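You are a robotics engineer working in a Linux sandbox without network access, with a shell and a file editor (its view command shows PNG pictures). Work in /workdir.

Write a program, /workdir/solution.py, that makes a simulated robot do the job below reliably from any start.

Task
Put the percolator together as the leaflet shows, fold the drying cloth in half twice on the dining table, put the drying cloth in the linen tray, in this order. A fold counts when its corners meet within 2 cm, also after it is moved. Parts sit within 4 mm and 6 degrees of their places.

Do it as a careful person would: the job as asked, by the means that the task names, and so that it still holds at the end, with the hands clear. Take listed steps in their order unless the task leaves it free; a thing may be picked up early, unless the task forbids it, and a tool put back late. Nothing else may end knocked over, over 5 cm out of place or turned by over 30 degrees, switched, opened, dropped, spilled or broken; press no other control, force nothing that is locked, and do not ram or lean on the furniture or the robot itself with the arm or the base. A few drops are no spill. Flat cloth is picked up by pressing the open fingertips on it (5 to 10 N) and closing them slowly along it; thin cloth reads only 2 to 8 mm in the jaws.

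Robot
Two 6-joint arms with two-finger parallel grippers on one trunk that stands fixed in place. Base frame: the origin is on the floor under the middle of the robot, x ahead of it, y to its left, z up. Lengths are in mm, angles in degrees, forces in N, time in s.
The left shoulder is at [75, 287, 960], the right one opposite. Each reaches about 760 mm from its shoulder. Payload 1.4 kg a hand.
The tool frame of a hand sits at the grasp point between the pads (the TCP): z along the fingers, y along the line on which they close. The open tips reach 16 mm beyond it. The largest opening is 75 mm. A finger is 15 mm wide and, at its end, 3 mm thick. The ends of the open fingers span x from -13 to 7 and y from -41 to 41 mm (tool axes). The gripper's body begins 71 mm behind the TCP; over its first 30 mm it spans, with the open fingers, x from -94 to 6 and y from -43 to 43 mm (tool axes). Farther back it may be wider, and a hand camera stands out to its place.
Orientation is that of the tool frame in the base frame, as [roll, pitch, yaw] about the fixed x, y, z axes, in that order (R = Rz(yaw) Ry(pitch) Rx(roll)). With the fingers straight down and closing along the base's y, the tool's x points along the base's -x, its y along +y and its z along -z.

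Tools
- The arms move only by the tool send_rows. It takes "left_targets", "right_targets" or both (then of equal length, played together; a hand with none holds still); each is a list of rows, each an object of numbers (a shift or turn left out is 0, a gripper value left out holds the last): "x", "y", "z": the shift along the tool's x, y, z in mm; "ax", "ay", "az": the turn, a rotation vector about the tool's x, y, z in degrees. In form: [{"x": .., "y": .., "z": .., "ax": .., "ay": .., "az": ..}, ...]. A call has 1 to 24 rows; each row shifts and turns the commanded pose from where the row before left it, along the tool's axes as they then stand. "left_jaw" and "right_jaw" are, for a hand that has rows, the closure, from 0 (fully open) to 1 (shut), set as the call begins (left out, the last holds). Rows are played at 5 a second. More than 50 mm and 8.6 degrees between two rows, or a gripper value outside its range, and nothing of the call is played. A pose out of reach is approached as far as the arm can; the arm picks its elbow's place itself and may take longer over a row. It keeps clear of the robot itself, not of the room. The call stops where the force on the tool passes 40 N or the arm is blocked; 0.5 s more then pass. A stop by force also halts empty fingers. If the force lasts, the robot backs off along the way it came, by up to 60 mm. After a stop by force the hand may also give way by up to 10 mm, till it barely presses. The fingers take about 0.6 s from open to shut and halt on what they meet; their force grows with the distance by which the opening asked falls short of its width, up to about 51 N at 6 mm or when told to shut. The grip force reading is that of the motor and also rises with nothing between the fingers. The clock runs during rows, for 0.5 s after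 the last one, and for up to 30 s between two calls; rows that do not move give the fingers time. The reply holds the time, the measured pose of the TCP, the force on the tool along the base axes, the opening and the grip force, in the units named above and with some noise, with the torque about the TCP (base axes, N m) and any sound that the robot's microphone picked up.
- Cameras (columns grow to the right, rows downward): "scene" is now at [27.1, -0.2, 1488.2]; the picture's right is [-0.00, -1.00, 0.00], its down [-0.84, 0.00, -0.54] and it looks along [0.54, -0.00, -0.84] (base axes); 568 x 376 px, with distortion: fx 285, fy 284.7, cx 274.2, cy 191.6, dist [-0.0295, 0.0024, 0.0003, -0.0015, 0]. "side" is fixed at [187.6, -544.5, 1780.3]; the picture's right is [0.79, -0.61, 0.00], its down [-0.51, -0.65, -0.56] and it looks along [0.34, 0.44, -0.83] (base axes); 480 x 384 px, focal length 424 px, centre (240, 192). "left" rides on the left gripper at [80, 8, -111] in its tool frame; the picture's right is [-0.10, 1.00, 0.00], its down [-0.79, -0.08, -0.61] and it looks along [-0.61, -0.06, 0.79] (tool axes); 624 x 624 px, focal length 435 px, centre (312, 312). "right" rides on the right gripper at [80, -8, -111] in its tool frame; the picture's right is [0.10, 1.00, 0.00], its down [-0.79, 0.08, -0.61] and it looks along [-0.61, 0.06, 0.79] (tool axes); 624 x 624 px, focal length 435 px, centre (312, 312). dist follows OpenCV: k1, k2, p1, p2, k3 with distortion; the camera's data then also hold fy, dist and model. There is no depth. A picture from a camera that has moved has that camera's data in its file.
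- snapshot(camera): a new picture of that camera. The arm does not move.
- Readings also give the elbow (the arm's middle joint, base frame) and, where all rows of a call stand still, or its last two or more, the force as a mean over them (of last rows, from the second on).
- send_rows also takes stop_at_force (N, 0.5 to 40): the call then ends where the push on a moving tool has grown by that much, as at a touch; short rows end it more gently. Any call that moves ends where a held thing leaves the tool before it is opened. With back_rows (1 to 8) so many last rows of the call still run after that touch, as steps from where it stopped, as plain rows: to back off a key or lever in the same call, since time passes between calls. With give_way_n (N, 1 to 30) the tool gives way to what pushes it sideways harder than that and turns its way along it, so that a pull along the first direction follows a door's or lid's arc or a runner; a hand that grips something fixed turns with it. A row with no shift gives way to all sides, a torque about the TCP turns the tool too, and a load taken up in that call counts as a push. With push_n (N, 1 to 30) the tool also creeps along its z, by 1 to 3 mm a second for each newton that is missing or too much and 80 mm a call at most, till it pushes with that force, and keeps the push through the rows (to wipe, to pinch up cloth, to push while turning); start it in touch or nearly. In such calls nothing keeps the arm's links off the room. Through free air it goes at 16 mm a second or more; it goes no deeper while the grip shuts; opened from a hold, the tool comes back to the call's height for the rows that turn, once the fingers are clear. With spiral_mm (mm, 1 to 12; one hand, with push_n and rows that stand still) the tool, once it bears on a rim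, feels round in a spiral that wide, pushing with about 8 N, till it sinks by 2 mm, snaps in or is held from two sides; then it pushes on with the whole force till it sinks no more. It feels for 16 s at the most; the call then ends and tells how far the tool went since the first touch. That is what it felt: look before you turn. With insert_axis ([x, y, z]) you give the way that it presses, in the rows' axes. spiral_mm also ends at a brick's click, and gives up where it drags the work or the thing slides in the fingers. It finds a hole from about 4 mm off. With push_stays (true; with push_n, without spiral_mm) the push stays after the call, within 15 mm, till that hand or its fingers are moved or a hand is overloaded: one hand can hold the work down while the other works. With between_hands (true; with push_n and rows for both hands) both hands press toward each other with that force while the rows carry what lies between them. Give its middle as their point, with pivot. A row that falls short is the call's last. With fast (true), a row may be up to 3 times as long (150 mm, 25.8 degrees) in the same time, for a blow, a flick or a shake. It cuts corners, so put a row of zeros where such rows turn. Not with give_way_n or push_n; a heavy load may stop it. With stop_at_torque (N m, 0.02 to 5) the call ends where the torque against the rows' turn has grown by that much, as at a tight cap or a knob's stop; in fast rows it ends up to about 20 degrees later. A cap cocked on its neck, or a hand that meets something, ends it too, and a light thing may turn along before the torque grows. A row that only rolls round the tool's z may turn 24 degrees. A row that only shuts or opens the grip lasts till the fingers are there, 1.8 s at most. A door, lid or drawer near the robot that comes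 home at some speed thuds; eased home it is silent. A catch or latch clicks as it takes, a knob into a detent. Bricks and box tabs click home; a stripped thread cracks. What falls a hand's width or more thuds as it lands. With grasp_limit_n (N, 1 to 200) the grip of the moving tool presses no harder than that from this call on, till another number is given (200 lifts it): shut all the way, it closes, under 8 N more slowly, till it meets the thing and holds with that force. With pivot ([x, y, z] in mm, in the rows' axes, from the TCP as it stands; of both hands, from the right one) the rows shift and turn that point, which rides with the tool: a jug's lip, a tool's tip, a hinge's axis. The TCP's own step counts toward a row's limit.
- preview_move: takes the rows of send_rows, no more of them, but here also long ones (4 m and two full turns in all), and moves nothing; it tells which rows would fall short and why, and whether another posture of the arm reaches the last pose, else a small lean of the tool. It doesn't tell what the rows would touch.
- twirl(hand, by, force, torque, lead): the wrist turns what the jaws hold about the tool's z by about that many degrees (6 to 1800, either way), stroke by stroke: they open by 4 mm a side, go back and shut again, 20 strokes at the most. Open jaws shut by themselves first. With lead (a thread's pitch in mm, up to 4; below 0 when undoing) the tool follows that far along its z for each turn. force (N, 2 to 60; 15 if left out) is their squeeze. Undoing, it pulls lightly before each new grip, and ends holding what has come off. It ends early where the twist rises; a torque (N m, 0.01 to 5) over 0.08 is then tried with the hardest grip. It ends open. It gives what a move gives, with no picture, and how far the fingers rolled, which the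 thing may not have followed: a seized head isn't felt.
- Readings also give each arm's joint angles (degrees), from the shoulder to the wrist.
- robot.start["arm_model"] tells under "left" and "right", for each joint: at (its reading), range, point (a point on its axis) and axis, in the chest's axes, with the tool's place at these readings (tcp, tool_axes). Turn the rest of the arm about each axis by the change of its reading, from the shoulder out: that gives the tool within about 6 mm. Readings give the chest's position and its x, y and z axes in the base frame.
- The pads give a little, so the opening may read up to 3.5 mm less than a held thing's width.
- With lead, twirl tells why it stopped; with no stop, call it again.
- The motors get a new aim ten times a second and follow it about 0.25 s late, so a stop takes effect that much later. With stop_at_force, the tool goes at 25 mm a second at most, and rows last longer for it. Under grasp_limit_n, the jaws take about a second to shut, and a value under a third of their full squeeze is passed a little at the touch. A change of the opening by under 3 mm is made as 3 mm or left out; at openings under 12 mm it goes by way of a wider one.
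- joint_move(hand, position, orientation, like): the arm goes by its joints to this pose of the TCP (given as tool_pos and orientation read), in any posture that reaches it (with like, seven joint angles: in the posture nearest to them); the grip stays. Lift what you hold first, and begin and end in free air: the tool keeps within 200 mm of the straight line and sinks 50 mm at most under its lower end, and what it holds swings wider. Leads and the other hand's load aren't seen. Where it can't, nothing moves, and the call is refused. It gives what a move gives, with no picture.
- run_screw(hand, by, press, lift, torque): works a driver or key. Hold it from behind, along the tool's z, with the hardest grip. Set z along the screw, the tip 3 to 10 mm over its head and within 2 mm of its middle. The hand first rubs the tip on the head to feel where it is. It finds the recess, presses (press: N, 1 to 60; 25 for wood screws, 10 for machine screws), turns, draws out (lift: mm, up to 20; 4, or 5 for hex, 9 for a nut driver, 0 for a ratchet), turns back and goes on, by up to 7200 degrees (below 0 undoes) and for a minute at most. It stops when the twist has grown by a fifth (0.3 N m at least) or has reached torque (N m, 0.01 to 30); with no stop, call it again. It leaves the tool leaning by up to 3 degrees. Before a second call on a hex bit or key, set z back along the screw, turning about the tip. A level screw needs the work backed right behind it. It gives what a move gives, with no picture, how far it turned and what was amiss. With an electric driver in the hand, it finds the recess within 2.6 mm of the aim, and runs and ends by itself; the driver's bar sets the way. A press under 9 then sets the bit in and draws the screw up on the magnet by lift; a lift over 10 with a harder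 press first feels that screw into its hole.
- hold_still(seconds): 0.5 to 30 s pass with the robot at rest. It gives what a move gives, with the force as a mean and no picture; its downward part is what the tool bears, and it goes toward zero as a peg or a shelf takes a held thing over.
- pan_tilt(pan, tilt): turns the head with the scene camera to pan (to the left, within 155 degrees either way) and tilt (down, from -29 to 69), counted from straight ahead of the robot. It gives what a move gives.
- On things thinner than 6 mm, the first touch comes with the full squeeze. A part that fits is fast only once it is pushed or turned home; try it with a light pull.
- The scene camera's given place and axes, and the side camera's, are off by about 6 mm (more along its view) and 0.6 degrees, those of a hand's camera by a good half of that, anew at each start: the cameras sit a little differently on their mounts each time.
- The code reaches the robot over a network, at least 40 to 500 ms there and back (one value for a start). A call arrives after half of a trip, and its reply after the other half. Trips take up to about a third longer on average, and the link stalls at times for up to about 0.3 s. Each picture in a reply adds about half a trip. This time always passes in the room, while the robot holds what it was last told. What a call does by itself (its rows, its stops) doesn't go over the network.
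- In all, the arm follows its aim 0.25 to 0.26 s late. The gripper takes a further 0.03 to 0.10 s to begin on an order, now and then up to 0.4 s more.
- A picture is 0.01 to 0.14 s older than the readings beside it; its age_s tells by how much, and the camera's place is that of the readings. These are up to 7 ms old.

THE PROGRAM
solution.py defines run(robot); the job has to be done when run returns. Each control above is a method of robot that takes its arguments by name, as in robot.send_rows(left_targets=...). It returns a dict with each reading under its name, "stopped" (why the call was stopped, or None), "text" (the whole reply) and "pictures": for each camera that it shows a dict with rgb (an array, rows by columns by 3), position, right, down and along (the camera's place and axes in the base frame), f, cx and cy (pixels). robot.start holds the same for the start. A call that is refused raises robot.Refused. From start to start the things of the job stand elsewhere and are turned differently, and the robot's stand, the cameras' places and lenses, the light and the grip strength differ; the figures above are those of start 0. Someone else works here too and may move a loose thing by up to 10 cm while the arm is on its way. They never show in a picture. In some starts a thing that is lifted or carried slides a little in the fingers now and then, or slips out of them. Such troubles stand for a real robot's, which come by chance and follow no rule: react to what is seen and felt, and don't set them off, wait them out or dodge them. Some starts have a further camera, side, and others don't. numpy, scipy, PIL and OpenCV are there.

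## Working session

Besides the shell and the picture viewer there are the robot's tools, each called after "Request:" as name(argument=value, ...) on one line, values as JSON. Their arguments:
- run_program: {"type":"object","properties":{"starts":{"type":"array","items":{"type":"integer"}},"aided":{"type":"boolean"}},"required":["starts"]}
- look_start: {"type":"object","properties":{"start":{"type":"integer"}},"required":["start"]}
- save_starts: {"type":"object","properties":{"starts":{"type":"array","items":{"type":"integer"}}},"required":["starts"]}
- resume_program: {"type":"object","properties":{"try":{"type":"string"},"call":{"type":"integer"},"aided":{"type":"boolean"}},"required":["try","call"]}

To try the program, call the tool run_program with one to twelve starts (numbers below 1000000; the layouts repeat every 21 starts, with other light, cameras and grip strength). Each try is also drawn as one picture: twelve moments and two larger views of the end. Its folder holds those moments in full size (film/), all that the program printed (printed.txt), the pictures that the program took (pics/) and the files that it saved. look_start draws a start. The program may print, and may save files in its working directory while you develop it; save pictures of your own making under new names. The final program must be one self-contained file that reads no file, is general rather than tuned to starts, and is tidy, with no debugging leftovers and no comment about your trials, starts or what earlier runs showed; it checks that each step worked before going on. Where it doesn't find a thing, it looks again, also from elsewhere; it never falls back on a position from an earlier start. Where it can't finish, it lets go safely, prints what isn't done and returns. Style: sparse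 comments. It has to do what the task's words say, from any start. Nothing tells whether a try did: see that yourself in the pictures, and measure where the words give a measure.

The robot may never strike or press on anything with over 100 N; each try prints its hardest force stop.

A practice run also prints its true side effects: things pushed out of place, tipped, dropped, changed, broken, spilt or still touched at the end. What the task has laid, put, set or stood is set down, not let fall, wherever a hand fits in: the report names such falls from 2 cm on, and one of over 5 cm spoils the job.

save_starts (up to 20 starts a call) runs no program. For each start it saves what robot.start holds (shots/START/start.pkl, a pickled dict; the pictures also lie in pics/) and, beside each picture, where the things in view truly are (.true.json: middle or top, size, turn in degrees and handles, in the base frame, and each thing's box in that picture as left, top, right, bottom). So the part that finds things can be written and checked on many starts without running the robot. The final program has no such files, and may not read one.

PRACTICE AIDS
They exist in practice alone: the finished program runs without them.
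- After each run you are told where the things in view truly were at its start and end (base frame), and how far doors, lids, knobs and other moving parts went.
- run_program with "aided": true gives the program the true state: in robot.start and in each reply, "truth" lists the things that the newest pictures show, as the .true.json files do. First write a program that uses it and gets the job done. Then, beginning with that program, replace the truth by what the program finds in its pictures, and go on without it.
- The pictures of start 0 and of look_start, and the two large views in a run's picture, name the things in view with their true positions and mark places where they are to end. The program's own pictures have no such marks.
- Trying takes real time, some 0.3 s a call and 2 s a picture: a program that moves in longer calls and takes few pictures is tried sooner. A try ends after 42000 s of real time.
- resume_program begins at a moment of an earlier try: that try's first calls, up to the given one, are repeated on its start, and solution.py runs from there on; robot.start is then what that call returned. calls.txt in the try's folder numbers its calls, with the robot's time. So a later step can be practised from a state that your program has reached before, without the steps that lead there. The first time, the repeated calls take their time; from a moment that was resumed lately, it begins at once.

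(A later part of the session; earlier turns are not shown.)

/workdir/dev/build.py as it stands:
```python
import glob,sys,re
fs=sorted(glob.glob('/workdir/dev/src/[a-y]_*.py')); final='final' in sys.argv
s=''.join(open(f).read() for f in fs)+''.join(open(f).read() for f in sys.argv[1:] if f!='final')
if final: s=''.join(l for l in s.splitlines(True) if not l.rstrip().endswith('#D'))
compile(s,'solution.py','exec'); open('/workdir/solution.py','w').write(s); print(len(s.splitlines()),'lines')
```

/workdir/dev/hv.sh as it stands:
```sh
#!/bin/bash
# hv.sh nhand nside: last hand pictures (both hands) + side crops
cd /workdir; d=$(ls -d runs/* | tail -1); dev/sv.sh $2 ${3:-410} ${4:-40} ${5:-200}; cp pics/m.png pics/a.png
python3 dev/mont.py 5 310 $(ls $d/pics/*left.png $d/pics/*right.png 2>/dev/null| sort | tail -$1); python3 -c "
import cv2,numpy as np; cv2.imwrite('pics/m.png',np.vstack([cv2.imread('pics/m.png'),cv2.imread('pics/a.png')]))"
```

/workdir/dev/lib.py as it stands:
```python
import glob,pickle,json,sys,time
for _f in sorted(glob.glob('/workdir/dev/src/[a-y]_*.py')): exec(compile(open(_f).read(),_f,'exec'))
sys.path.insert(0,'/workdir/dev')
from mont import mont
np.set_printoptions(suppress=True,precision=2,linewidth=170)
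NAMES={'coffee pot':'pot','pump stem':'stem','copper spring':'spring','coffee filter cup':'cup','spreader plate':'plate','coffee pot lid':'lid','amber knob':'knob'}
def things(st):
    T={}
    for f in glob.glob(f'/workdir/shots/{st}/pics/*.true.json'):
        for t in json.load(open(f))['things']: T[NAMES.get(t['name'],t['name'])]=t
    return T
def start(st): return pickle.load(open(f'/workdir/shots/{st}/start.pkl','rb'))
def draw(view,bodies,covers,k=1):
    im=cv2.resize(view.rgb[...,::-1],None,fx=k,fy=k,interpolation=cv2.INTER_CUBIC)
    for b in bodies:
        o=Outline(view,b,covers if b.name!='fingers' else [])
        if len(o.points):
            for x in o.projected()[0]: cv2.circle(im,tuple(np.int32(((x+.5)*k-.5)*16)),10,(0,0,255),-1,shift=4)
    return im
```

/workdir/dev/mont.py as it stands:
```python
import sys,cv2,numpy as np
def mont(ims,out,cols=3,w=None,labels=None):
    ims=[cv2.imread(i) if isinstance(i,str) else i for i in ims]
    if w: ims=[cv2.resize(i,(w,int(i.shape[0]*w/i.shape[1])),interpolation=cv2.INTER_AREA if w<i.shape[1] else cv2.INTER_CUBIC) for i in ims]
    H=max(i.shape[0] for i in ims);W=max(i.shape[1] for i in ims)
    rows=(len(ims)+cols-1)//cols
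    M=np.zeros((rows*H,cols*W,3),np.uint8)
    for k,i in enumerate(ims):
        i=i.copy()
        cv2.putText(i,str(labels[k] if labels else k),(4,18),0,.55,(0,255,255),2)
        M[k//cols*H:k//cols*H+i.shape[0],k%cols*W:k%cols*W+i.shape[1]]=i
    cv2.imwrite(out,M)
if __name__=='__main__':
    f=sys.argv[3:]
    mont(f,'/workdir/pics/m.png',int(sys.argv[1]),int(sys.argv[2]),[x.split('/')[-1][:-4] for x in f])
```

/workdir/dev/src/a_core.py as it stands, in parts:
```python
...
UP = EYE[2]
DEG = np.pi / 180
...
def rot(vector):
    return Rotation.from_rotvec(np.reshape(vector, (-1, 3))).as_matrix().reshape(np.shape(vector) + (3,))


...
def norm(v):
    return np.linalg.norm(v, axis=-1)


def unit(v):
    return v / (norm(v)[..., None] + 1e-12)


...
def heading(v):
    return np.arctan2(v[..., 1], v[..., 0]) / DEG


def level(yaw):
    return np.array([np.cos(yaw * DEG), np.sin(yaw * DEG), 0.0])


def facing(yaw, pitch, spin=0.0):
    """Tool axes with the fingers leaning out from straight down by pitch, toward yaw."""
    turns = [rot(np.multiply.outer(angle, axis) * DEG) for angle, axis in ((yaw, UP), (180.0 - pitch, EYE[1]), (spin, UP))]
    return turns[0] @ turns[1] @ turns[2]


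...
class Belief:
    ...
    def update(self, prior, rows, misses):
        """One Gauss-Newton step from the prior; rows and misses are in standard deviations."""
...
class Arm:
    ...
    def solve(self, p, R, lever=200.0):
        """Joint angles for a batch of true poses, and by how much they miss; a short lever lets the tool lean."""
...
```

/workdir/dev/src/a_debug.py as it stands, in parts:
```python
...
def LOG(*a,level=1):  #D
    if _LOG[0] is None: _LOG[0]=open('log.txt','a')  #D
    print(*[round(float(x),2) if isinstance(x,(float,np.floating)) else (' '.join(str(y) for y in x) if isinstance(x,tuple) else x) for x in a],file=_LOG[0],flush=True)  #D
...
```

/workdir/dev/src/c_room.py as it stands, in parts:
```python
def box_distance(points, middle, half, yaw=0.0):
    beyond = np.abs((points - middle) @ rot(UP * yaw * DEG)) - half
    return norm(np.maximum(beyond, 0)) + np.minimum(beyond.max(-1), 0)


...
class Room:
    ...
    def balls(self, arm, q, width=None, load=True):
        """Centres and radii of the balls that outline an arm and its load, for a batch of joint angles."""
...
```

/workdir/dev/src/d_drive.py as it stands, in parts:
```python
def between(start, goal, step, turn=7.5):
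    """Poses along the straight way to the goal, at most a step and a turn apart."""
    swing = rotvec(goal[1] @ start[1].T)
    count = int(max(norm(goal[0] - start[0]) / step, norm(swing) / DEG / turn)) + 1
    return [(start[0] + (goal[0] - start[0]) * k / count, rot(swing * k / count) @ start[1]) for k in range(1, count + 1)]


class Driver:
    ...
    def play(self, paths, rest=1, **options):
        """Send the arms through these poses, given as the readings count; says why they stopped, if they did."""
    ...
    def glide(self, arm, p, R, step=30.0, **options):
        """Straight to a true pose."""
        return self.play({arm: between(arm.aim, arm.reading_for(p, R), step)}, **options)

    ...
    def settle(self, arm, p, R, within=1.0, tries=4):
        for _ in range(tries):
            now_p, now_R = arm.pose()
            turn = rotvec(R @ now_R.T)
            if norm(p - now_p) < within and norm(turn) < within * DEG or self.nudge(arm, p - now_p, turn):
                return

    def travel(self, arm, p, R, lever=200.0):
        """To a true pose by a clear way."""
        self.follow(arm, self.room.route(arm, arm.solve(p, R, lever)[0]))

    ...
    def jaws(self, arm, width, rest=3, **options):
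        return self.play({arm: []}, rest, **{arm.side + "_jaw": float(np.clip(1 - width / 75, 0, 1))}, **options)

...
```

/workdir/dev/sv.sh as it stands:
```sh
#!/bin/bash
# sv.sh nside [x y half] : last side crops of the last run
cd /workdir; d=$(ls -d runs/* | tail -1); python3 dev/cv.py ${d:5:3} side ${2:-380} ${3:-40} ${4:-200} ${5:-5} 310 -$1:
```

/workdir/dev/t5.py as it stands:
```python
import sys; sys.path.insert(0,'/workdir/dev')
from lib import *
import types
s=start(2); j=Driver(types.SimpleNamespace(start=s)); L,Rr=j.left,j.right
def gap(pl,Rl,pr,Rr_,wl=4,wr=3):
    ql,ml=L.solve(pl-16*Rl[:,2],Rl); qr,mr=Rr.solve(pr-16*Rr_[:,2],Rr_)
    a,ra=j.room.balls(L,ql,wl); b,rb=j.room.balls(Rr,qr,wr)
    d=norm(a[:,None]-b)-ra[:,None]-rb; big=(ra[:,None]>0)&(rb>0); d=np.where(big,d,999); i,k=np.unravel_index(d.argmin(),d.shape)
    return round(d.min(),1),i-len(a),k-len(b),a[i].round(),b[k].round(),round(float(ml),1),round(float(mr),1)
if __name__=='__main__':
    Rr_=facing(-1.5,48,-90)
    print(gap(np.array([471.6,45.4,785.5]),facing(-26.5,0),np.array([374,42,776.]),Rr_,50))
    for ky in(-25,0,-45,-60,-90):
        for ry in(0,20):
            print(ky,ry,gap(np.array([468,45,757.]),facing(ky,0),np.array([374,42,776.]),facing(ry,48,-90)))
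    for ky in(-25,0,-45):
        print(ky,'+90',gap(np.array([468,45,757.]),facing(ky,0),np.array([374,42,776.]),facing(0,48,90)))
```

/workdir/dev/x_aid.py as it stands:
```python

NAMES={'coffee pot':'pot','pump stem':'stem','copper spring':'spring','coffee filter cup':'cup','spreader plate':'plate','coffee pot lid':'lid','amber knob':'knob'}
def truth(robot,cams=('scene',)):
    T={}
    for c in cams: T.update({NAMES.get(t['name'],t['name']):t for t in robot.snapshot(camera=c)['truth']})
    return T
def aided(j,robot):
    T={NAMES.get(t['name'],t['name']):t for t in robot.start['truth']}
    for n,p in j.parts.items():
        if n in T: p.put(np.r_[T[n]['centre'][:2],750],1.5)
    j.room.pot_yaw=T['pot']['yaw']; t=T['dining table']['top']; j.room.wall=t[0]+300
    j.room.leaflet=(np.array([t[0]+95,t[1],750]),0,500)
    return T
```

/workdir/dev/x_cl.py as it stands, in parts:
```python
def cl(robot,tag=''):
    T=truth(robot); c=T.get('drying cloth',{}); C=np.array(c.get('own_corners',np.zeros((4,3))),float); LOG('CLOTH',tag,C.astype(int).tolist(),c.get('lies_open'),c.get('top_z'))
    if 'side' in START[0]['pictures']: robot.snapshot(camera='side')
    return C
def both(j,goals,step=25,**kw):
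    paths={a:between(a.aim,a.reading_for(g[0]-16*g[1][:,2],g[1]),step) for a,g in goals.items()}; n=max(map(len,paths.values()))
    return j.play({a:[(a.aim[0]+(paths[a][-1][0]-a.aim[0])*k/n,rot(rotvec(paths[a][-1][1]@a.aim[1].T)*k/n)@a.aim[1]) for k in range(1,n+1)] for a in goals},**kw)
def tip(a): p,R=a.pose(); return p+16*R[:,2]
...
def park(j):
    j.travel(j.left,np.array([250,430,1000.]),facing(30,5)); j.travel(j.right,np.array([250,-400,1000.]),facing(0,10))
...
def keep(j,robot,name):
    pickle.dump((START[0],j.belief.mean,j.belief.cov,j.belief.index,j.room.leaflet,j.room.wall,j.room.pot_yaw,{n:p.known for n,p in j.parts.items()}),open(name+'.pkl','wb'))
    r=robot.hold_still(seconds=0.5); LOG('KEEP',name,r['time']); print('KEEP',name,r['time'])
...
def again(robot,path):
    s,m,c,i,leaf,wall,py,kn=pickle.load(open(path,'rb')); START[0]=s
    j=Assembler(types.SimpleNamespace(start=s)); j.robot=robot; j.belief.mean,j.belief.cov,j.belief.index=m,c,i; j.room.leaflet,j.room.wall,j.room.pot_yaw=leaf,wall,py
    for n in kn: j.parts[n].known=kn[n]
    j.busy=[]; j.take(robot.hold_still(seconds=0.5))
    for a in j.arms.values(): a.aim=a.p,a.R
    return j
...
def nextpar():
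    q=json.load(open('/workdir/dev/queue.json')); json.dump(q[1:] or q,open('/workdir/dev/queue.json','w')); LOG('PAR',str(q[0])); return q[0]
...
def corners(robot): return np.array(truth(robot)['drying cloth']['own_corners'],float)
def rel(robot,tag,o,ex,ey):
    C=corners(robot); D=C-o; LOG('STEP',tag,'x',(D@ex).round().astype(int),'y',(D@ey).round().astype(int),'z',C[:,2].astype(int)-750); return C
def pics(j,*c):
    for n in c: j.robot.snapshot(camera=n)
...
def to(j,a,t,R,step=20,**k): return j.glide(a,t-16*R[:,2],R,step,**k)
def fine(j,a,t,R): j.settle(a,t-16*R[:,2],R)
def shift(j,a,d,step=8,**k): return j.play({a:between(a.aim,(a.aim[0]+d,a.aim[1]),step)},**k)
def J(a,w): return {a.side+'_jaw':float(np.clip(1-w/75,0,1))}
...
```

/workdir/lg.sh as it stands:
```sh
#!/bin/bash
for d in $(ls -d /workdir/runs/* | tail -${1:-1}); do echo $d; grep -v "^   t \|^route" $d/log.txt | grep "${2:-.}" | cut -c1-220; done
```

View /workdir/pics/m.png

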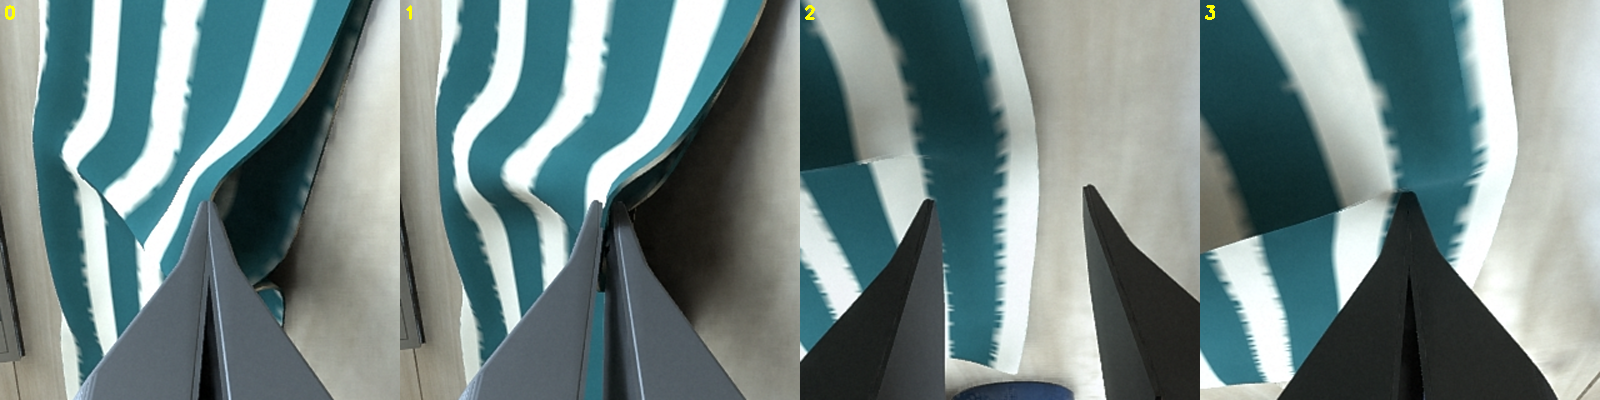

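```bash
cd /workdir && cat >> dev/x_cl.py <<'E'
def edgehold(j,a,edge,inward,R0,depth=25,gap=12,h=3.5,press=10,G=40,steps=3,cap=15,slide=1.):
    w0=depth+gap; e=np.r_[edge[:2],750]
    def pose(w):
        roll=min(np.arctan2(h,w+3),cap*DEG); R=rot(np.cross(inward,UP)*roll)@R0
        return e+inward*(depth-w0/2+slide*(w0-w)/2)+UP*(w/2+1.5)*np.sin(roll)-16*R[:,2],R
    j.jaws(a,w0); p,R=pose(w0); j.travel(a,p+45*UP,R); j.glide(a,p+20*UP,R,10); j.settle(a,p+20*UP,R)
    shift(j,a,-(20+press)*UP,6,rest=2); LOG('STEP edge',h,(a.pose()[0]-p).round(1),a.force); pics(j,a.side)
    for k in range(1,steps+1):
        w=w0*(1-k/steps); p1,R1=pose(max(w,3))
        j.play({a:between(a.aim,(a.aim[0]+p1-p,R1@R.T@a.aim[1]),3)},2 if k<steps else 6,grasp_limit_n=G,**J(a,w)); p,R=p1,R1
        if k==2: pics(j,a.side)
    LOG('STEP edge shut',(a.pose()[0]-p).round(1),a.force,'WIDTH',a.width)
E
cat > dev/x6.py <<'E'
def run(robot):
    j=again(robot,'/workdir/runs/038_start2/strip.pkl'); L,Rr=j.left,j.right; P=dict(hs=[2,3.5,5.5],depth=25,press=10,slide=1.); P.update(nextpar())
    C=cl(robot); r,l=C[:2].mean(0),C[2:].mean(0); ey=unit((l-r)*[1,1,0]); ex=np.cross(ey,UP); yaw=heading(ex)
    M=(r+l)/2; M[2]=750; rel(robot,'start',M,ex,ey)
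    for a in(Rr,L):
      for dy,h in zip((0,-110,100),P['hs']):
        C=corners(robot); dx=((C-M)@ex).mean()
        if a is Rr: edgehold(j,a,M+dy*ey+dx*ex,ex,facing(yaw+90,0 if dy<50 else 10),P['depth'],h=h,press=P['press'],slide=P['slide'])
        else: edgehold(j,a,M+dy*ey+(138+dx)*ex,-ex,facing(yaw-90,20),P['depth'],h=h,press=P['press'],slide=P['slide'])
        shift(j,a,35*UP,10); pics(j,a.side); rel(robot,('up',a.width),M,ex,ey); shift(j,a,-22*UP,10); j.jaws(a,25); shift(j,a,60*UP,20)
      park(j)
E
echo '[{}]' > dev/queue.json; python3 dev/build.py dev/x_aid.py dev/x_cl.py dev/x6.py
cat > dev/hp.py <<'E'
import cv2,sys,glob; sys.path.insert(0,'/workdir/dev')
from mont import mont
# hp.py cols n [half] : crops about the fingertips of the last n hand pictures
d=sorted(glob.glob('/workdir/runs/*'))[-1]; fs=sorted(glob.glob(d+'/pics/*left.png')+glob.glob(d+'/pics/*right.png'))[-int(sys.argv[2]):]; h=int(sys.argv[3]) if len(sys.argv)>3 else 150; c=int(sys.argv[1])
mont([cv2.imread(f)[max(0,250-h):250+int(h*.7),312-h:312+h] for f in fs],'/workdir/pics/m.png',c,min(1500//c,400),[f.split('/')[-1][:5] for f in fs])
E
```

```text
1060 lines
```

Request:
resume_program(try="038_start2", call=56, aided=true)

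```text
start 2: the program ran to its end; ended at 227 s after 122 calls; force stops 0; side effects: none; picture: runs/044_start2/film.png
truly, at the start (base frame, mm): coffee pot middle [456.0, -267.0, 807.0], turned -1.0 degrees; pump stem middle [338.0, -400.0, 815.0], turned 165.0 degrees; copper spring middle [645.0, -360.0, 760.0], turned 36.0 degrees; coffee filter cup middle [234.0, -426.0, 770.0], turned -76.0 degrees; spreader plate middle [266.0, -219.0, 757.0], turned 1.0 degrees; coffee pot lid middle [470.0, -401.0, 773.0], turned -155.0 degrees; amber knob middle [236.0, -337.0, 765.0], turned 2.0 degrees; drying cloth middle [375.0, 41.0, 751.0], its own corners [[226.0, -164.0, 751.0], [508.0, -166.0, 751.0], [517.0, 237.0, 751.0], [235.0, 239.0, 751.0]], 100% lying open; dining table top [471.0, 30.0, 750.0], turned -90.0 degrees; linen tray top [417.0, 411.0, 757.0], turned -99.0 degrees; leaflet middle [666.0, 38.0, 883.0], turned -87.0 degrees
truly, at the end (base frame, mm): coffee pot middle [456.0, -267.0, 807.0], turned -1.0 degrees; pump stem middle [338.0, -400.0, 815.0], turned 165.0 degrees; copper spring middle [645.0, -360.0, 760.0], turned 36.0 degrees; coffee filter cup middle [234.0, -426.0, 770.0], turned -76.0 degrees; spreader plate middle [266.0, -219.0, 757.0], turned 1.0 degrees; coffee pot lid middle [470.0, -401.0, 773.0], turned -155.0 degrees; amber knob middle [236.0, -337.0, 765.0], turned 2.0 degrees; drying cloth middle [422.0, 45.0, 754.0], its own corners [[358.0, -151.0, 753.0], [359.0, -144.0, 751.0], [365.0, 239.0, 751.0], [354.0, 226.0, 752.0]], 48% lying open; dining table top [471.0, 30.0, 750.0], turned -90.0 degrees; linen tray top [417.0, 411.0, 757.0], turned -99.0 degrees; linen tray middle [417.0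, 411.0, 765.0], turned -99.0 degrees
```

```bash
cd /workdir && ./lg.sh 1 "SHORT\|STEP\|RESULT\|PAR"; python3 dev/hp.py 6 18
```

```text
/workdir/runs/044_start2
PAR {}
STEP start x [-2  2  2 -2] y [-204 -198  203  198] z [3 1 1 2]
STEP edge 2 [0.7 0.1 1.9] [-1.1 -0.5  4.6]
STEP edge shut [7.6 1.5 4. ] [ 0.1 -1.1  5.4] WIDTH 2.4
STEP up 2.4 x [-19 -16 -10 -24] y [-183 -169  185  169] z [3 1 1 2]
STEP edge 3.5 [0.3 0.1 0.6] [-0.5 -1.2  7.6]
STEP edge shut [11.   6.5  6.1] [-1.7  0.3  7.1] WIDTH 1.8
STEP up 1.8 x [-14 -12  -9 -23] y [-180 -174  188  173] z [17  1  1  2]
STEP edge 5.5 [1.6 1.4 4.4] [-0.4  0.   4.7]
STEP edge shut [-0.2  4.9  5.5] [-0.9 -0.4  3.3] WIDTH 0.0
STEP up 0.0 x [-15 -11  -2 -16] y [-182 -177  191  174] z [3 1 1 2]
STEP edge 2 [ 2.2 -2.1  4.5] [-0.6  1.6  5. ]
STEP edge shut [10.3 -5.6  6.2] [ 0.8 -0.7  3.4] WIDTH 3.0
STEP up 3.0 x [-2 -1  8 -8] y [-185 -178  195  179] z [3 1 1 2]
SHORT left hand out of reach, approached as far as the arm can: row 1 (row 1: the arm can't take that pose from this posture; short by 6.0 mm and 1.0 degrees)
SHORT left hand out of reach, approached as far as the arm can: row 1 (row 1: the arm can't take that pose from this posture; short by 12.0 mm and 1.0 degrees)
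SHORT left hand out of reach, approached as far as the arm can: row 1 (row 1: the arm can't take that pose from this posture; short by 11.0 mm and 1.0 degrees)
SHORT left hand out of reach, approached as far as the arm can: row 1 (row 1: the arm can't take that pose from this posture; short by 11.0 mm and 1.0 degrees)
SHORT left hand out of reach, approached as far as the arm can: row 1 (row 1: the arm can't take that pose from this posture; short by 10.0 mm and 1.0 degrees)
STEP edge 3.5 [-9.4  6.   8.3] [ 0.1 -0.1  0.2]
STEP edge shut [-3.7  7.7 10. ] [ 0.1  0.8 -0.6] WIDTH 0.0
SHORT left hand out of reach, approached as far as the arm can: row 3 (row 3: the arm can't take that pose from this posture; short by 8.0 mm and 0.0 degrees)
STEP up 0.0 x [-2 -1  8 -8] y [-186 -179  197  181] z [3 1 1 2]
SHORT left hand out of reach, approached as far as the arm can: row 3 (row 3: the arm can't take that pose from this posture; short by 8.0 mm and 0.0 degrees)
STEP edge 5.5 [ 0.7 -0.2  5.1] [-0.8  0.7  7. ]
STEP edge shut [15.7 -2.8  5.7] [1.1 0.3 4.6] WIDTH 0.0
STEP up 0.0 x [12 13  5 -6] y [-191 -184  198  185] z [3 1 1 3]
```

View /workdir/pics/m.png

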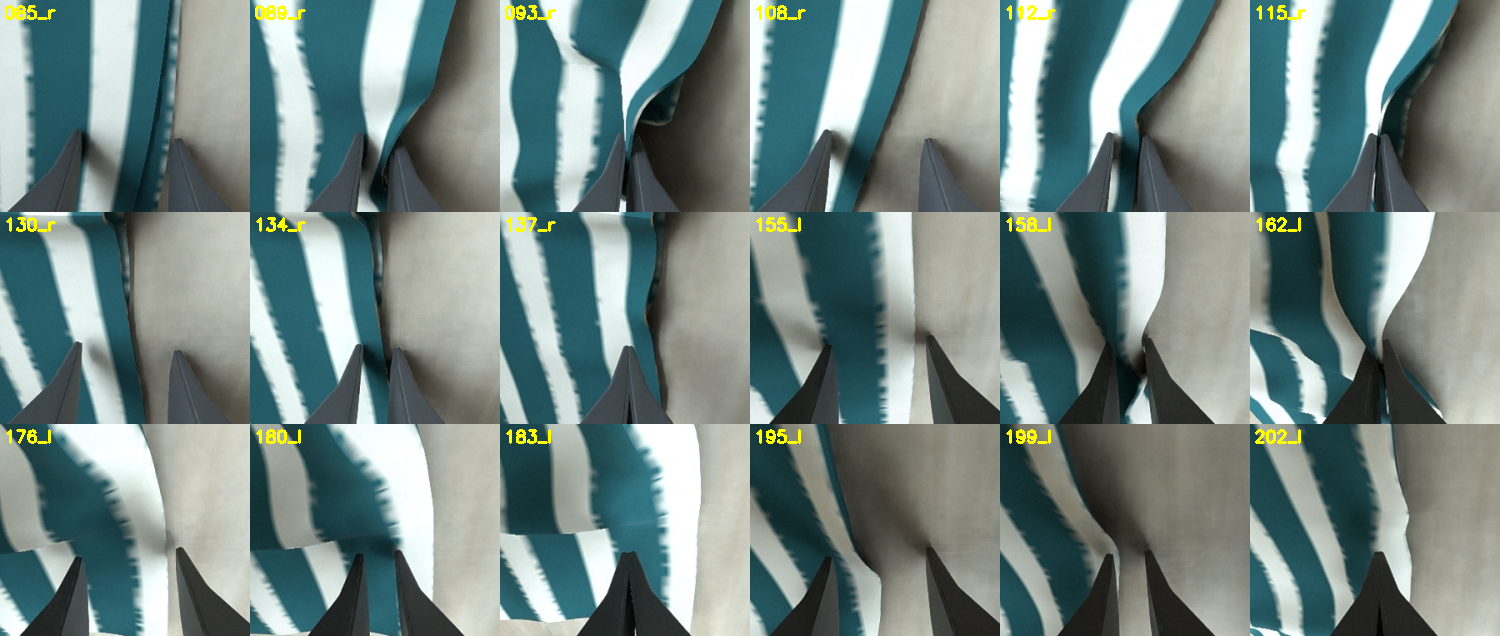

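```bash
cd /workdir && cat > dev/x7.py <<'E'
def run(robot):
    j=again(robot,'/workdir/runs/038_start2/strip.pkl'); L,Rr=j.left,j.right; P=nextpar()
    for dy,hx,w1,depth in P['t']:
        C=corners(robot); r,l=C[:2].mean(0),C[2:].mean(0); ey=unit((l-r)*[1,1,0]); ex=np.cross(ey,UP); yaw=heading(ex); M=(r+l)/2; M[2]=750
        at=M+dy*ey+hx*ex+3*UP; R=facing(yaw,0); a=Rr
        j.jaws(a,74); j.travel(a,at+35*UP-16*R[:,2],R); to(j,a,at+8*UP,R,10); fine(j,a,at+8*UP,R)
        shift(j,a,-(8+depth)*UP,5,rest=2)
        for w in np.linspace(74,w1,4)[1:]: j.jaws(a,w,rest=3)
        LOG('STEP humped',(tip(a)-at).round(1),a.force,a.width); pics(j,'right')
        shift(j,a,(depth+3)*UP,5); shift(j,a,25*UP,15,**J(a,74)); rel(robot,'hump',M,ex,ey)
        R=facing(yaw,25); to(j,a,at+45*UP+10*ex,R); pics(j,'right')
E
echo '[{"t":[[-130,28,50,12],[-15,14,46,12],[100,14,38,12]]},{"t":[[-122,40,46,12],[-8,28,46,20],[93,10,54,12]]}]' > dev/queue.json; python3 dev/build.py dev/x_aid.py dev/x_cl.py dev/x7.py
```

```text
1060 lines
```

Request:
resume_program(try="038_start2", call=56, aided=true)

```text
start 2: the program ran to its end; ended at 135 s after 49 calls; force stops 0; side effects: none; picture: runs/045_start2/film.png
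truly, at the start (base frame, mm): coffee pot middle [456.0, -267.0, 807.0], turned -1.0 degrees; pump stem middle [338.0, -400.0, 815.0], turned 165.0 degrees; copper spring middle [645.0, -360.0, 760.0], turned 36.0 degrees; coffee filter cup middle [234.0, -426.0, 770.0], turned -76.0 degrees; spreader plate middle [266.0, -219.0, 757.0], turned 1.0 degrees; coffee pot lid middle [470.0, -401.0, 773.0], turned -155.0 degrees; amber knob middle [236.0, -337.0, 765.0], turned 2.0 degrees; drying cloth middle [375.0, 41.0, 751.0], its own corners [[226.0, -164.0, 751.0], [508.0, -166.0, 751.0], [517.0, 237.0, 751.0], [235.0, 239.0, 751.0]], 100% lying open; dining table top [471.0, 30.0, 750.0], turned -90.0 degrees; linen tray top [417.0, 411.0, 757.0], turned -99.0 degrees; leaflet middle [666.0, 38.0, 883.0], turned -87.0 degrees
truly, at the end (base frame, mm): coffee pot middle [456.0, -267.0, 807.0], turned -1.0 degrees; pump stem middle [338.0, -400.0, 815.0], turned 165.0 degrees; copper spring middle [645.0, -360.0, 760.0], turned 36.0 degrees; coffee filter cup middle [234.0, -426.0, 770.0], turned -76.0 degrees; spreader plate middle [266.0, -219.0, 757.0], turned 1.0 degrees; coffee pot lid middle [470.0, -401.0, 773.0], turned -155.0 degrees; amber knob middle [236.0, -337.0, 765.0], turned 2.0 degrees; drying cloth middle [407.0, 37.0, 753.0], its own corners [[336.0, -160.0, 753.0], [341.0, -156.0, 751.0], [334.0, 206.0, 751.0], [330.0, 200.0, 752.0]], 50% lying open; dining table top [471.0, 30.0, 750.0], turned -90.0 degrees; linen tray top [417.0, 411.0, 757.0], turned -99.0 degrees; linen tray middle [417.0, 411.0, 765.0], turned -99.0 degrees; leaflet middle [666.0, 38.0, 883.0], turned -87.0 degrees
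```

```bash
cd /workdir && ./lg.sh 1 "SHORT\|STEP\|RESULT\|PAR"; python3 dev/hp.py 6 6 200; cp pics/m.png pics/a.png
```

```text
/workdir/runs/045_start2
PAR {'t': [[-130, 28, 50, 12], [-15, 14, 46, 12], [100, 14, 38, 12]]}
STEP humped [ 1.5  1.3 -0.5] [ 0.2 -0.4  6.7] 48.9
STEP hump x [-3  1 -2 -7] y [-206 -201  192  187] z [3 1 1 2]
STEP humped [0.4 2.5 0.9] [-0.4 -1.2  5. ] 44.4
STEP hump x [ -7  -3  -5 -10] y [-195 -191  189  184] z [3 1 1 2]
SHORT right hand out of reach, approached as far as the arm can: row 1 (row 1: the arm can't take that pose from this posture; short by 7.0 mm and 0.0 degrees)
SHORT right hand out of reach, approached as far as the arm can: row 1 (row 1: the arm can't take that pose from this posture; short by 10.0 mm and 1.0 degrees)
SHORT right hand out of reach, approached as far as the arm can: row 1 (row 1: the arm can't take that pose from this posture; short by 10.0 mm and 1.0 degrees)
SHORT right hand out of reach, approached as far as the arm can: row 1 (row 1: the arm can't take that pose from this posture; short by 10.0 mm and 0.0 degrees)
SHORT right hand out of reach, approached as far as the arm can: row 1 (row 1: the arm can't take that pose from this posture; short by 10.0 mm and 0.0 degrees)
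STEP humped [ -9.2 -11.8   3.3] [-0.3  0.1  0.9] 36.3
SHORT right hand out of reach, approached as far as the arm can: row 2 (row 2: joint 4 at its end (1 is at the shoulder); short by 7.0 mm and 0.0 degrees)
STEP hump x [ -4   1 -10 -14] y [-191 -187  175  169] z [3 1 1 2]
```

Request:
resume_program(try="038_start2", call=56, aided=true)

```text
start 2: the program ran to its end; ended at 142 s after 52 calls; force stops 0; side effects: none; picture: runs/046_start2/film.png
truly, at the start (base frame, mm): coffee pot middle [456.0, -267.0, 807.0], turned -1.0 degrees; pump stem middle [338.0, -400.0, 815.0], turned 165.0 degrees; copper spring middle [645.0, -360.0, 760.0], turned 36.0 degrees; coffee filter cup middle [234.0, -426.0, 770.0], turned -76.0 degrees; spreader plate middle [266.0, -219.0, 757.0], turned 1.0 degrees; coffee pot lid middle [470.0, -401.0, 773.0], turned -155.0 degrees; amber knob middle [236.0, -337.0, 765.0], turned 2.0 degrees; drying cloth middle [375.0, 41.0, 751.0], its own corners [[226.0, -164.0, 751.0], [508.0, -166.0, 751.0], [517.0, 237.0, 751.0], [235.0, 239.0, 751.0]], 100% lying open; dining table top [471.0, 30.0, 750.0], turned -90.0 degrees; linen tray top [417.0, 411.0, 757.0], turned -99.0 degrees; leaflet middle [666.0, 38.0, 883.0], turned -87.0 degrees
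truly, at the end (base frame, mm): coffee pot middle [456.0, -267.0, 807.0], turned -1.0 degrees; pump stem middle [338.0, -400.0, 815.0], turned 165.0 degrees; copper spring middle [645.0, -360.0, 760.0], turned 36.0 degrees; coffee filter cup middle [234.0, -426.0, 770.0], turned -76.0 degrees; spreader plate middle [266.0, -219.0, 757.0], turned 1.0 degrees; coffee pot lid middle [470.0, -401.0, 773.0], turned -155.0 degrees; amber knob middle [236.0, -337.0, 765.0], turned 2.0 degrees; drying cloth middle [411.0, 34.0, 754.0], its own corners [[342.0, -158.0, 752.0], [346.0, -152.0, 751.0], [342.0, 209.0, 751.0], [338.0, 203.0, 752.0]], 48% lying open; dining table top [471.0, 30.0, 750.0], turned -90.0 degrees; linen tray top [417.0, 411.0, 757.0], turned -99.0 degrees; linen tray middle [417.0, 411.0, 765.0], turned -99.0 degrees; leaflet middle [666.0, 38.0, 883.0], turned -87.0 degrees
```

```bash
cd /workdir && ./lg.sh 1 "SHORT\|STEP\|RESULT\|PAR"; python3 dev/hp.py 6 6 200; python3 -c "
import cv2,numpy as np; cv2.imwrite('pics/m.png',np.vstack([cv2.imread('pics/a.png'),cv2.imread('pics/m.png')]))"
```

```text
/workdir/runs/046_start2
PAR {'t': [[-122, 40, 46, 12], [-8, 28, 46, 20], [93, 10, 54, 12]]}
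STEP humped [ 1.8  2.4 -0.5] [ 0.3 -0.7  4. ] 44.4
STEP hump x [-3  1  0 -5] y [-194 -189  189  184] z [2 1 1 2]
STEP humped [0.2 2.4 0.4] [ 0.  -0.2  8.5] 44.4
STEP hump x [ -3   1  -6 -11] y [-197 -191  177  172] z [2 1 1 2]
SHORT right hand out of reach, approached as far as the arm can: row 1 (row 1: the arm can't take that pose from this posture; short by 8.0 mm and 0.0 degrees)
SHORT right hand out of reach, approached as far as the arm can: row 1 (row 1: the arm can't take that pose from this posture; short by 8.0 mm and 0.0 degrees)
SHORT right hand out of reach, approached as far as the arm can: row 1 (row 1: the arm can't take that pose from this posture; short by 8.0 mm and 0.0 degrees)
SHORT right hand out of reach, approached as far as the arm can: row 1 (row 1: the arm can't take that pose from this posture; short by 16.0 mm and 1.0 degrees)
SHORT right hand out of reach, approached as far as the arm can: row 1 (row 1: the arm can't take that pose from this posture; short by 15.0 mm and 1.0 degrees)
STEP humped [-4.8 -5.8  3.6] [-1.3  0.   1.1] 54.0
STEP hump x [-2  2 -3 -7] y [-187 -181  180  174] z [2 1 1 2]
```

View /workdir/pics/m.png

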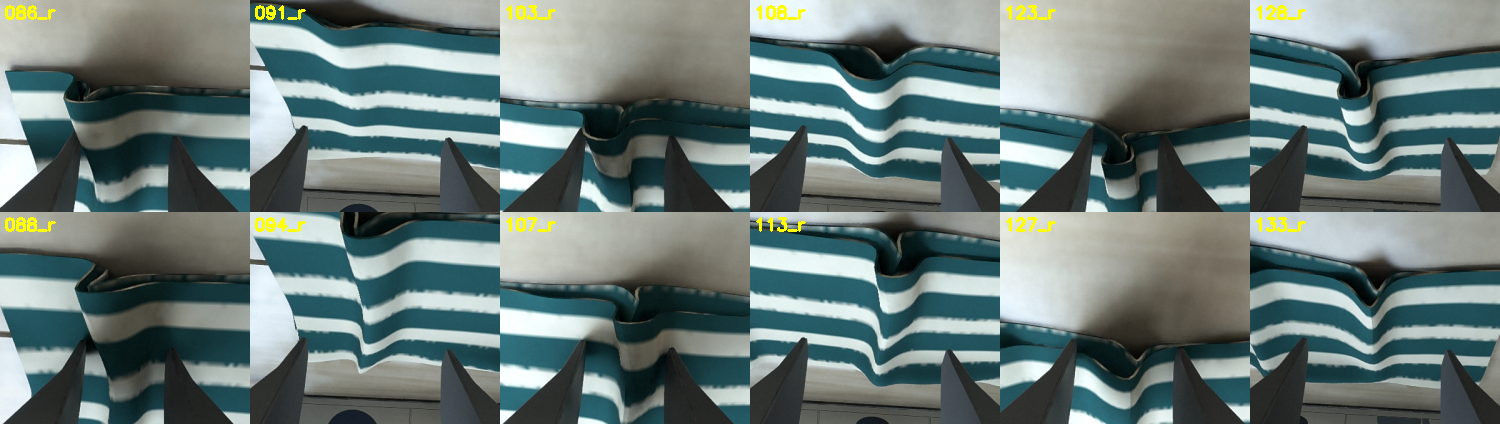

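```bash
cd /workdir && cat >> dev/x_cl.py <<'E'
def frame(robot):
    C=corners(robot); r,l=C[:2].mean(0),C[2:].mean(0); ey=unit((l-r)*[1,1,0]); ex=np.cross(ey,UP); M=(r+l)/2; M[2]=750
    return M,ex,ey,heading(ex)
def pinch2(j,a,at,R,w=45,depth=14,G=40):
    j.jaws(a,w); j.travel(a,at+40*UP-16*R[:,2],R); to(j,a,at+18*UP,R,10); fine(j,a,at+18*UP,R)
    shift(j,a,-(18+depth)*UP,6,rest=2); LOG('STEP pressed',(tip(a)-at).round(1),a.force)
    for x in(2*w/3,w/3): j.jaws(a,x,rest=2)
    j.jaws(a,0,rest=6,grasp_limit_n=G); LOG('STEP pinched',(tip(a)-at).round(1),a.force,'WIDTH',a.width)
E
cat > dev/x7.py <<'E'
def run(robot):
    j=again(robot,'/workdir/runs/038_start2/strip.pkl'); L,Rr=j.left,j.right; P=nextpar()
    M,ex,ey,yaw=frame(robot); R=facing(yaw+P['ky'],P['kp']); K=M+P['kx']*ex+3*UP
    pinch2(j,L,K,R,P['w']); pics(j,'left'); rel(robot,'K',M,ex,ey)
    Q=facing(yaw+15,30); j.jaws(Rr,75); j.travel(Rr,M-15*ex-45*ey+40*UP-16*Q[:,2],Q); pics(j,'right')
    for dx,dz in P['path']:
        to(j,L,K+dx*ex+dz*UP,R,12); rel(robot,(dx,dz,L.width),M,ex,ey); pics(j,'right','side')
E
echo '[{"ky":-90,"kp":25,"kx":112,"w":44,"path":[[0,30],[0,55],[0,80],[0,105],[-20,130]]}]' > dev/queue.json; python3 dev/build.py dev/x_aid.py dev/x_cl.py dev/x7.py
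```

```text
1064 lines
```

Request:
resume_program(try="038_start2", call=56, aided=true)

```text
start 2: the program ran to its end; ended at 117 s after 38 calls; force stops 0; side effects: drying towel is still touched; picture: runs/047_start2/film.png
truly, at the start (base frame, mm): coffee pot middle [456.0, -267.0, 807.0], turned -1.0 degrees; pump stem middle [338.0, -400.0, 815.0], turned 165.0 degrees; copper spring middle [645.0, -360.0, 760.0], turned 36.0 degrees; coffee filter cup middle [234.0, -426.0, 770.0], turned -76.0 degrees; spreader plate middle [266.0, -219.0, 757.0], turned 1.0 degrees; coffee pot lid middle [470.0, -401.0, 773.0], turned -155.0 degrees; amber knob middle [236.0, -337.0, 765.0], turned 2.0 degrees; drying cloth middle [375.0, 41.0, 751.0], its own corners [[226.0, -164.0, 751.0], [508.0, -166.0, 751.0], [517.0, 237.0, 751.0], [235.0, 239.0, 751.0]], 100% lying open; dining table top [471.0, 30.0, 750.0], turned -90.0 degrees; linen tray top [417.0, 411.0, 757.0], turned -99.0 degrees; leaflet middle [666.0, 38.0, 883.0], turned -87.0 degrees
truly, at the end (base frame, mm): coffee pot middle [456.0, -267.0, 807.0], turned -1.0 degrees; pump stem middle [338.0, -400.0, 815.0], turned 165.0 degrees; copper spring middle [645.0, -360.0, 760.0], turned 36.0 degrees; coffee filter cup middle [234.0, -426.0, 770.0], turned -76.0 degrees; spreader plate middle [266.0, -219.0, 757.0], turned 1.0 degrees; coffee pot lid middle [470.0, -401.0, 773.0], turned -155.0 degrees; amber knob middle [236.0, -337.0, 765.0], turned 2.0 degrees; drying cloth middle [446.0, 49.0, 797.0], its own corners [[449.0, -94.0, 753.0], [449.0, -88.0, 751.0], [413.0, 194.0, 751.0], [407.0, 187.0, 752.0]], 27% lying open; dining table top [471.0, 30.0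, 750.0], turned -90.0 degrees; leaflet middle [666.0, 38.0, 883.0], turned -87.0 degrees; linen tray middle [417.0, 411.0, 765.0], turned -99.0 degrees
```

```bash
cd /workdir && ./lg.sh 1 "SHORT\|STEP\|RESULT\|PAR"; dev/hv.sh 5 5 420 40 220
```

```text
/workdir/runs/047_start2
PAR {'ky': -90, 'kp': 25, 'kx': 112, 'w': 44, 'path': [[0, 30], [0, 55], [0, 80], [0, 105], [-20, 130]]}
STEP pressed [ 3.1 -1.3  3.3] [-1.9  1.   5.5]
STEP pinched [ 7.6 -6.   3.6] [-0.9  0.4  6.7] WIDTH 2.4
STEP K x [13 16 14 10] y [-199 -194  194  186] z [3 1 1 2]
STEP 0 30 2.1 x [21 23 16 12] y [-202 -196  202  195] z [3 1 1 2]
STEP 0 55 2.1 x [29 32 25 20] y [-191 -186  194  187] z [3 1 1 2]
STEP 0 80 2.1 x [41 44 32 27] y [-179 -174  187  179] z [3 1 1 2]
STEP 0 105 2.1 x [69 71 41 37] y [-163 -158  169  160] z [3 1 1 2]
STEP -20 130 2.1 x [101 101  57  51] y [-132 -126  155  148] z [3 1 1 2]
```

View /workdir/pics/m.png

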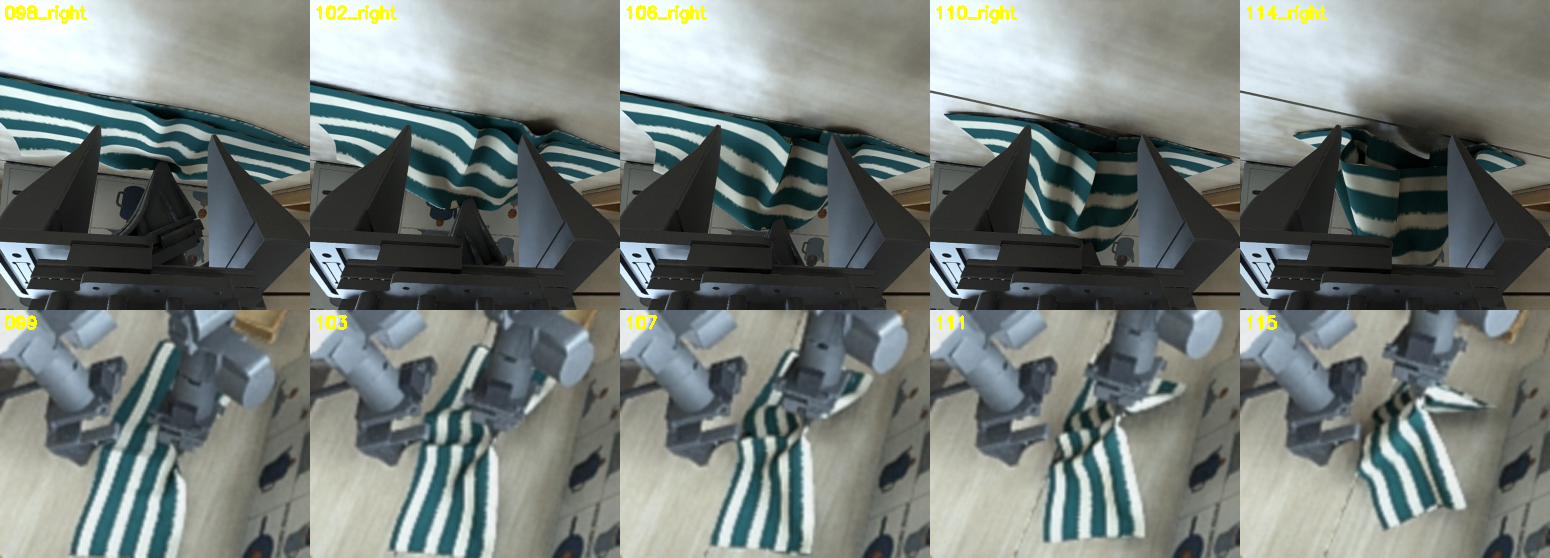

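```bash
cd /workdir && ls runs | tail -3
```

```text
045_start2
046_start2
047_start2
```

```bash
cd /workdir && cat > dev/t7.py <<'E'
from t5 import *
xs=np.arange(300,461,40); ys=np.arange(200,-201,-50)
X,Y=np.meshgrid(xs,ys,indexing='ij')
def ok(a,t,R):
    q,m=a.solve(t-16*R[:,2],R); c,r=j.room.balls(a,q,74)
    g=(box_distance(c,[0,0,600],[162,470,268])-r).min(-1); own=(norm((c-a.base)[...,:2])-r-32+np.maximum(c[...,2]-1050,0)).min(-1)
    return np.where(m>.5,'.',np.where((g>0)&(own>0),'#','b'))
print('y',ys)
for T in(25,35):
  for z in(3,205):
    print('T',T,'z',z,'psi 15,0,-15,-30')
    P=np.stack([X,Y,X*0+750.+z],-1); ms=[ok(Rr,P,facing(psi,T,180)) for psi in(15,0,-15,-30)]
    for i in range(len(xs))[::-1]: print(xs[i],'  '.join(''.join(m[i]) for m in ms))
E
cd dev && python3 t7.py; python3 -c "
from t5 import *
print(Rr.limits/DEG)"
```

```text
y [ 200  150  100   50    0  -50 -100 -150 -200]
T 25 z 3 psi 15,0,-15,-30
460 .........  .........  ..##.....  ...####..
420 .........  .........  .####....  ..######.
380 .........  #........  .#####...  ..######.
340 .........  ##.......  .######..  ..#######
300 .........  bbbb.....  .bbbbbbb.  .########
T 25 z 205 psi 15,0,-15,-30
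460 .........  .........  ...#.....  ....###..
420 .........  .........  ...##....  ....####.
380 .........  .........  ..####...  ....####.
340 .........  .#.......  ..#####..  ...######
300 .........  .###.....  ..######.  ...######
T 35 z 3 psi 15,0,-15,-30
460 .........  .........  ..##.....  ...####..
420 .........  .........  .####....  ..######.
380 .........  #........  .#####...  ..#######
340 .........  ###......  .######..  ..#######
300 .........  bbbbb....  .bbbbbbb.  ..bbbbbbb
T 35 z 205 psi 15,0,-15,-30
460 .........  .........  ..##.....  ....###..
420 .........  .........  ..###....  ...#####.
380 .........  .........  ..####...  ...######
340 .........  .##......  ..#####..  ...######
300 .........  .####....  ..######.  ...######
[[-145.  -85.   14.  -85.    6. -114.]
 [ 170.  115.  172.   85.  174.  114.]]
```

```bash
cd /workdir && cat >> dev/x_cl.py <<'E'
def best_pitch(a,t,yaw,ps=(0,8,16,24,32,40)):
    for p in ps:
        R=facing(yaw,p)
        if a.solve(t-16*R[:,2],R)[1]<.3 and a.solve(t+6*UP+8*unit((t-a.base)*[1,1,0])-16*R[:,2],R)[1]<.3: return p
    return ps[-1]
def fold1t(j,robot,C,turn=-20,w=62,inset=45,pull=3,edge=360,roll=0):
    L,Rr=j.left,j.right
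    C=C[np.argsort(C[:,0])]; near=C[:2][np.argsort(C[:2,1])]; far=C[2:][np.argsort(C[2:,1])]
    mid=(near+far)/2; ey=unit(mid[1]-mid[0]); ex=np.cross(ey,UP); yaw=heading(ex)
    R={L:facing(yaw-90,0),Rr:facing(yaw+90,0)}; at={L:mid[1]-inset*ey,Rr:mid[0]+inset*ey}
    for a in(L,Rr): pinch2(j,a,at[a],R[a],w,depth=16)
    at={a:np.r_[tip(a)[:2],750]+pull*ey*-a.mirror for a in at}; c0=(at[L]+at[Rr])/2
    d=level(turn); E=np.array([edge,c0[1],750]); t=turn-yaw
    for c,k in((c0+70*UP,0),(c0+140*UP,0),(E-47*d+140*UP,t),(E+23*d+105*UP,t),(E+123*d+9*UP,t)):
        Z=rot(UP*k*DEG); goals={}
        for a in at:
            p=c+Z@(at[a]-c0); y=yaw+k+90*a.mirror; goals[a]=(p,facing(y,best_pitch(a,p,y)))
        both(j,goals); rel(robot,(*(c-c0).round(),),tip(L),Z@ex,Z@ey)
    j.play({L:[],Rr:[]},5,left_jaw=.75,right_jaw=.75)
    j.play({a:between(a.aim,(a.aim[0]+50*UP,a.aim[1]),20) for a in at}); park(j); return cl(robot,'fold 1')
E
cat > dev/x8.py <<'E'
def run(robot):
    j=again(robot,'/workdir/runs/013_start2/flat.pkl'); P=nextpar()
    fold1t(j,robot,cl(robot),**P); M,ex,ey,yaw=frame(robot); rel(robot,('strip',yaw,*M.round()),M,ex,ey); keep(j,robot,'strip')
E
echo '[{"turn":-22}]' > dev/queue.json; python3 dev/build.py dev/x_aid.py dev/x_cl.py dev/x8.py
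```

```text
1080 lines
```

Request:
resume_program(try="013_start2", call=17, aided=true)

```text
start 2: the program ran to its end; ended at 79 s after 42 calls; force stops 0; side effects: none; picture: runs/048_start2/film.png
truly, at the start (base frame, mm): coffee pot middle [456.0, -267.0, 807.0], turned -1.0 degrees; pump stem middle [338.0, -400.0, 815.0], turned 165.0 degrees; copper spring middle [645.0, -360.0, 760.0], turned 36.0 degrees; coffee filter cup middle [234.0, -426.0, 770.0], turned -76.0 degrees; spreader plate middle [266.0, -219.0, 757.0], turned 1.0 degrees; coffee pot lid middle [470.0, -401.0, 773.0], turned -155.0 degrees; amber knob middle [236.0, -337.0, 765.0], turned 2.0 degrees; drying cloth middle [375.0, 41.0, 751.0], its own corners [[226.0, -164.0, 751.0], [508.0, -166.0, 751.0], [517.0, 237.0, 751.0], [235.0, 239.0, 751.0]], 100% lying open; dining table top [471.0, 30.0, 750.0], turned -90.0 degrees; linen tray top [417.0, 411.0, 757.0], turned -99.0 degrees; leaflet middle [666.0, 38.0, 883.0], turned -87.0 degrees
truly, at the end (base frame, mm): coffee pot middle [456.0, -267.0, 807.0], turned -1.0 degrees; pump stem middle [338.0, -400.0, 815.0], turned 165.0 degrees; copper spring middle [645.0, -360.0, 760.0], turned 36.0 degrees; coffee filter cup middle [234.0, -426.0, 770.0], turned -76.0 degrees; spreader plate middle [266.0, -219.0, 757.0], turned 1.0 degrees; coffee pot lid middle [470.0, -401.0, 773.0], turned -155.0 degrees; amber knob middle [236.0, -337.0, 765.0], turned 2.0 degrees; drying cloth middle [426.0, 15.0, 752.0], its own corners [[283.0, -152.0, 753.0], [292.0, -148.0, 751.0], [446.0, 221.0, 751.0], [435.0, 220.0, 752.0]], 53% lying open; dining table top [471.0, 30.0, 750.0], turned -90.0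 degrees; linen tray top [417.0, 411.0, 757.0], turned -99.0 degrees; linen tray middle [417.0, 411.0, 765.0], turned -99.0 degrees
KEEP strip 79.1
```

```bash
cd /workdir && ./lg.sh 1 "SHORT\|STEP\|RESULT\|PAR"; tail -1 $(ls -d runs/* | tail -1)/calls.txt
```

```text
/workdir/runs/048_start2
PAR {'turn': -22}
STEP pressed [ 3.9 -1.1  1. ] [-0.4  0.1 10. ]
STEP pinched [3.2 0.9 0.3] [-2.5  0.   9.4] WIDTH 2.1
STEP pressed [ 1.7  1.  -0.2] [-0.3  0.3  9.9]
STEP pinched [ 1.9 -0.7 -0.2] [-2.1 -0.1  9.8] WIDTH 2.1
STEP 0.0 0.0 70.0 x [-100  101  103 -101] y [-360 -357   46   40] z [1 1 1 1]
STEP 0.0 0.0 140.0 x [-10   4   0  -8] y [-361 -353   41   38] z [16 15 14 12]
STEP -58.0 18.0 140.0 x [-2 25  8 -6] y [-360 -351   45   39] z [18 19 16 13]
STEP 7.0 -9.0 105.0 x [-43 -34 -26 -39] y [-360 -354   45   40] z [1 1 1 1]
STEP 100.0 -46.0 9.0 x [-124 -116 -112 -122] y [-360 -354   46   41] z [3 1 1 2]
STEP strip -22.43844541195562 364.0 35.0 750.0 x [-3  3  5 -5] y [-204 -197  203  198] z [3 1 1 2]
59 79.1 s hold_still
```

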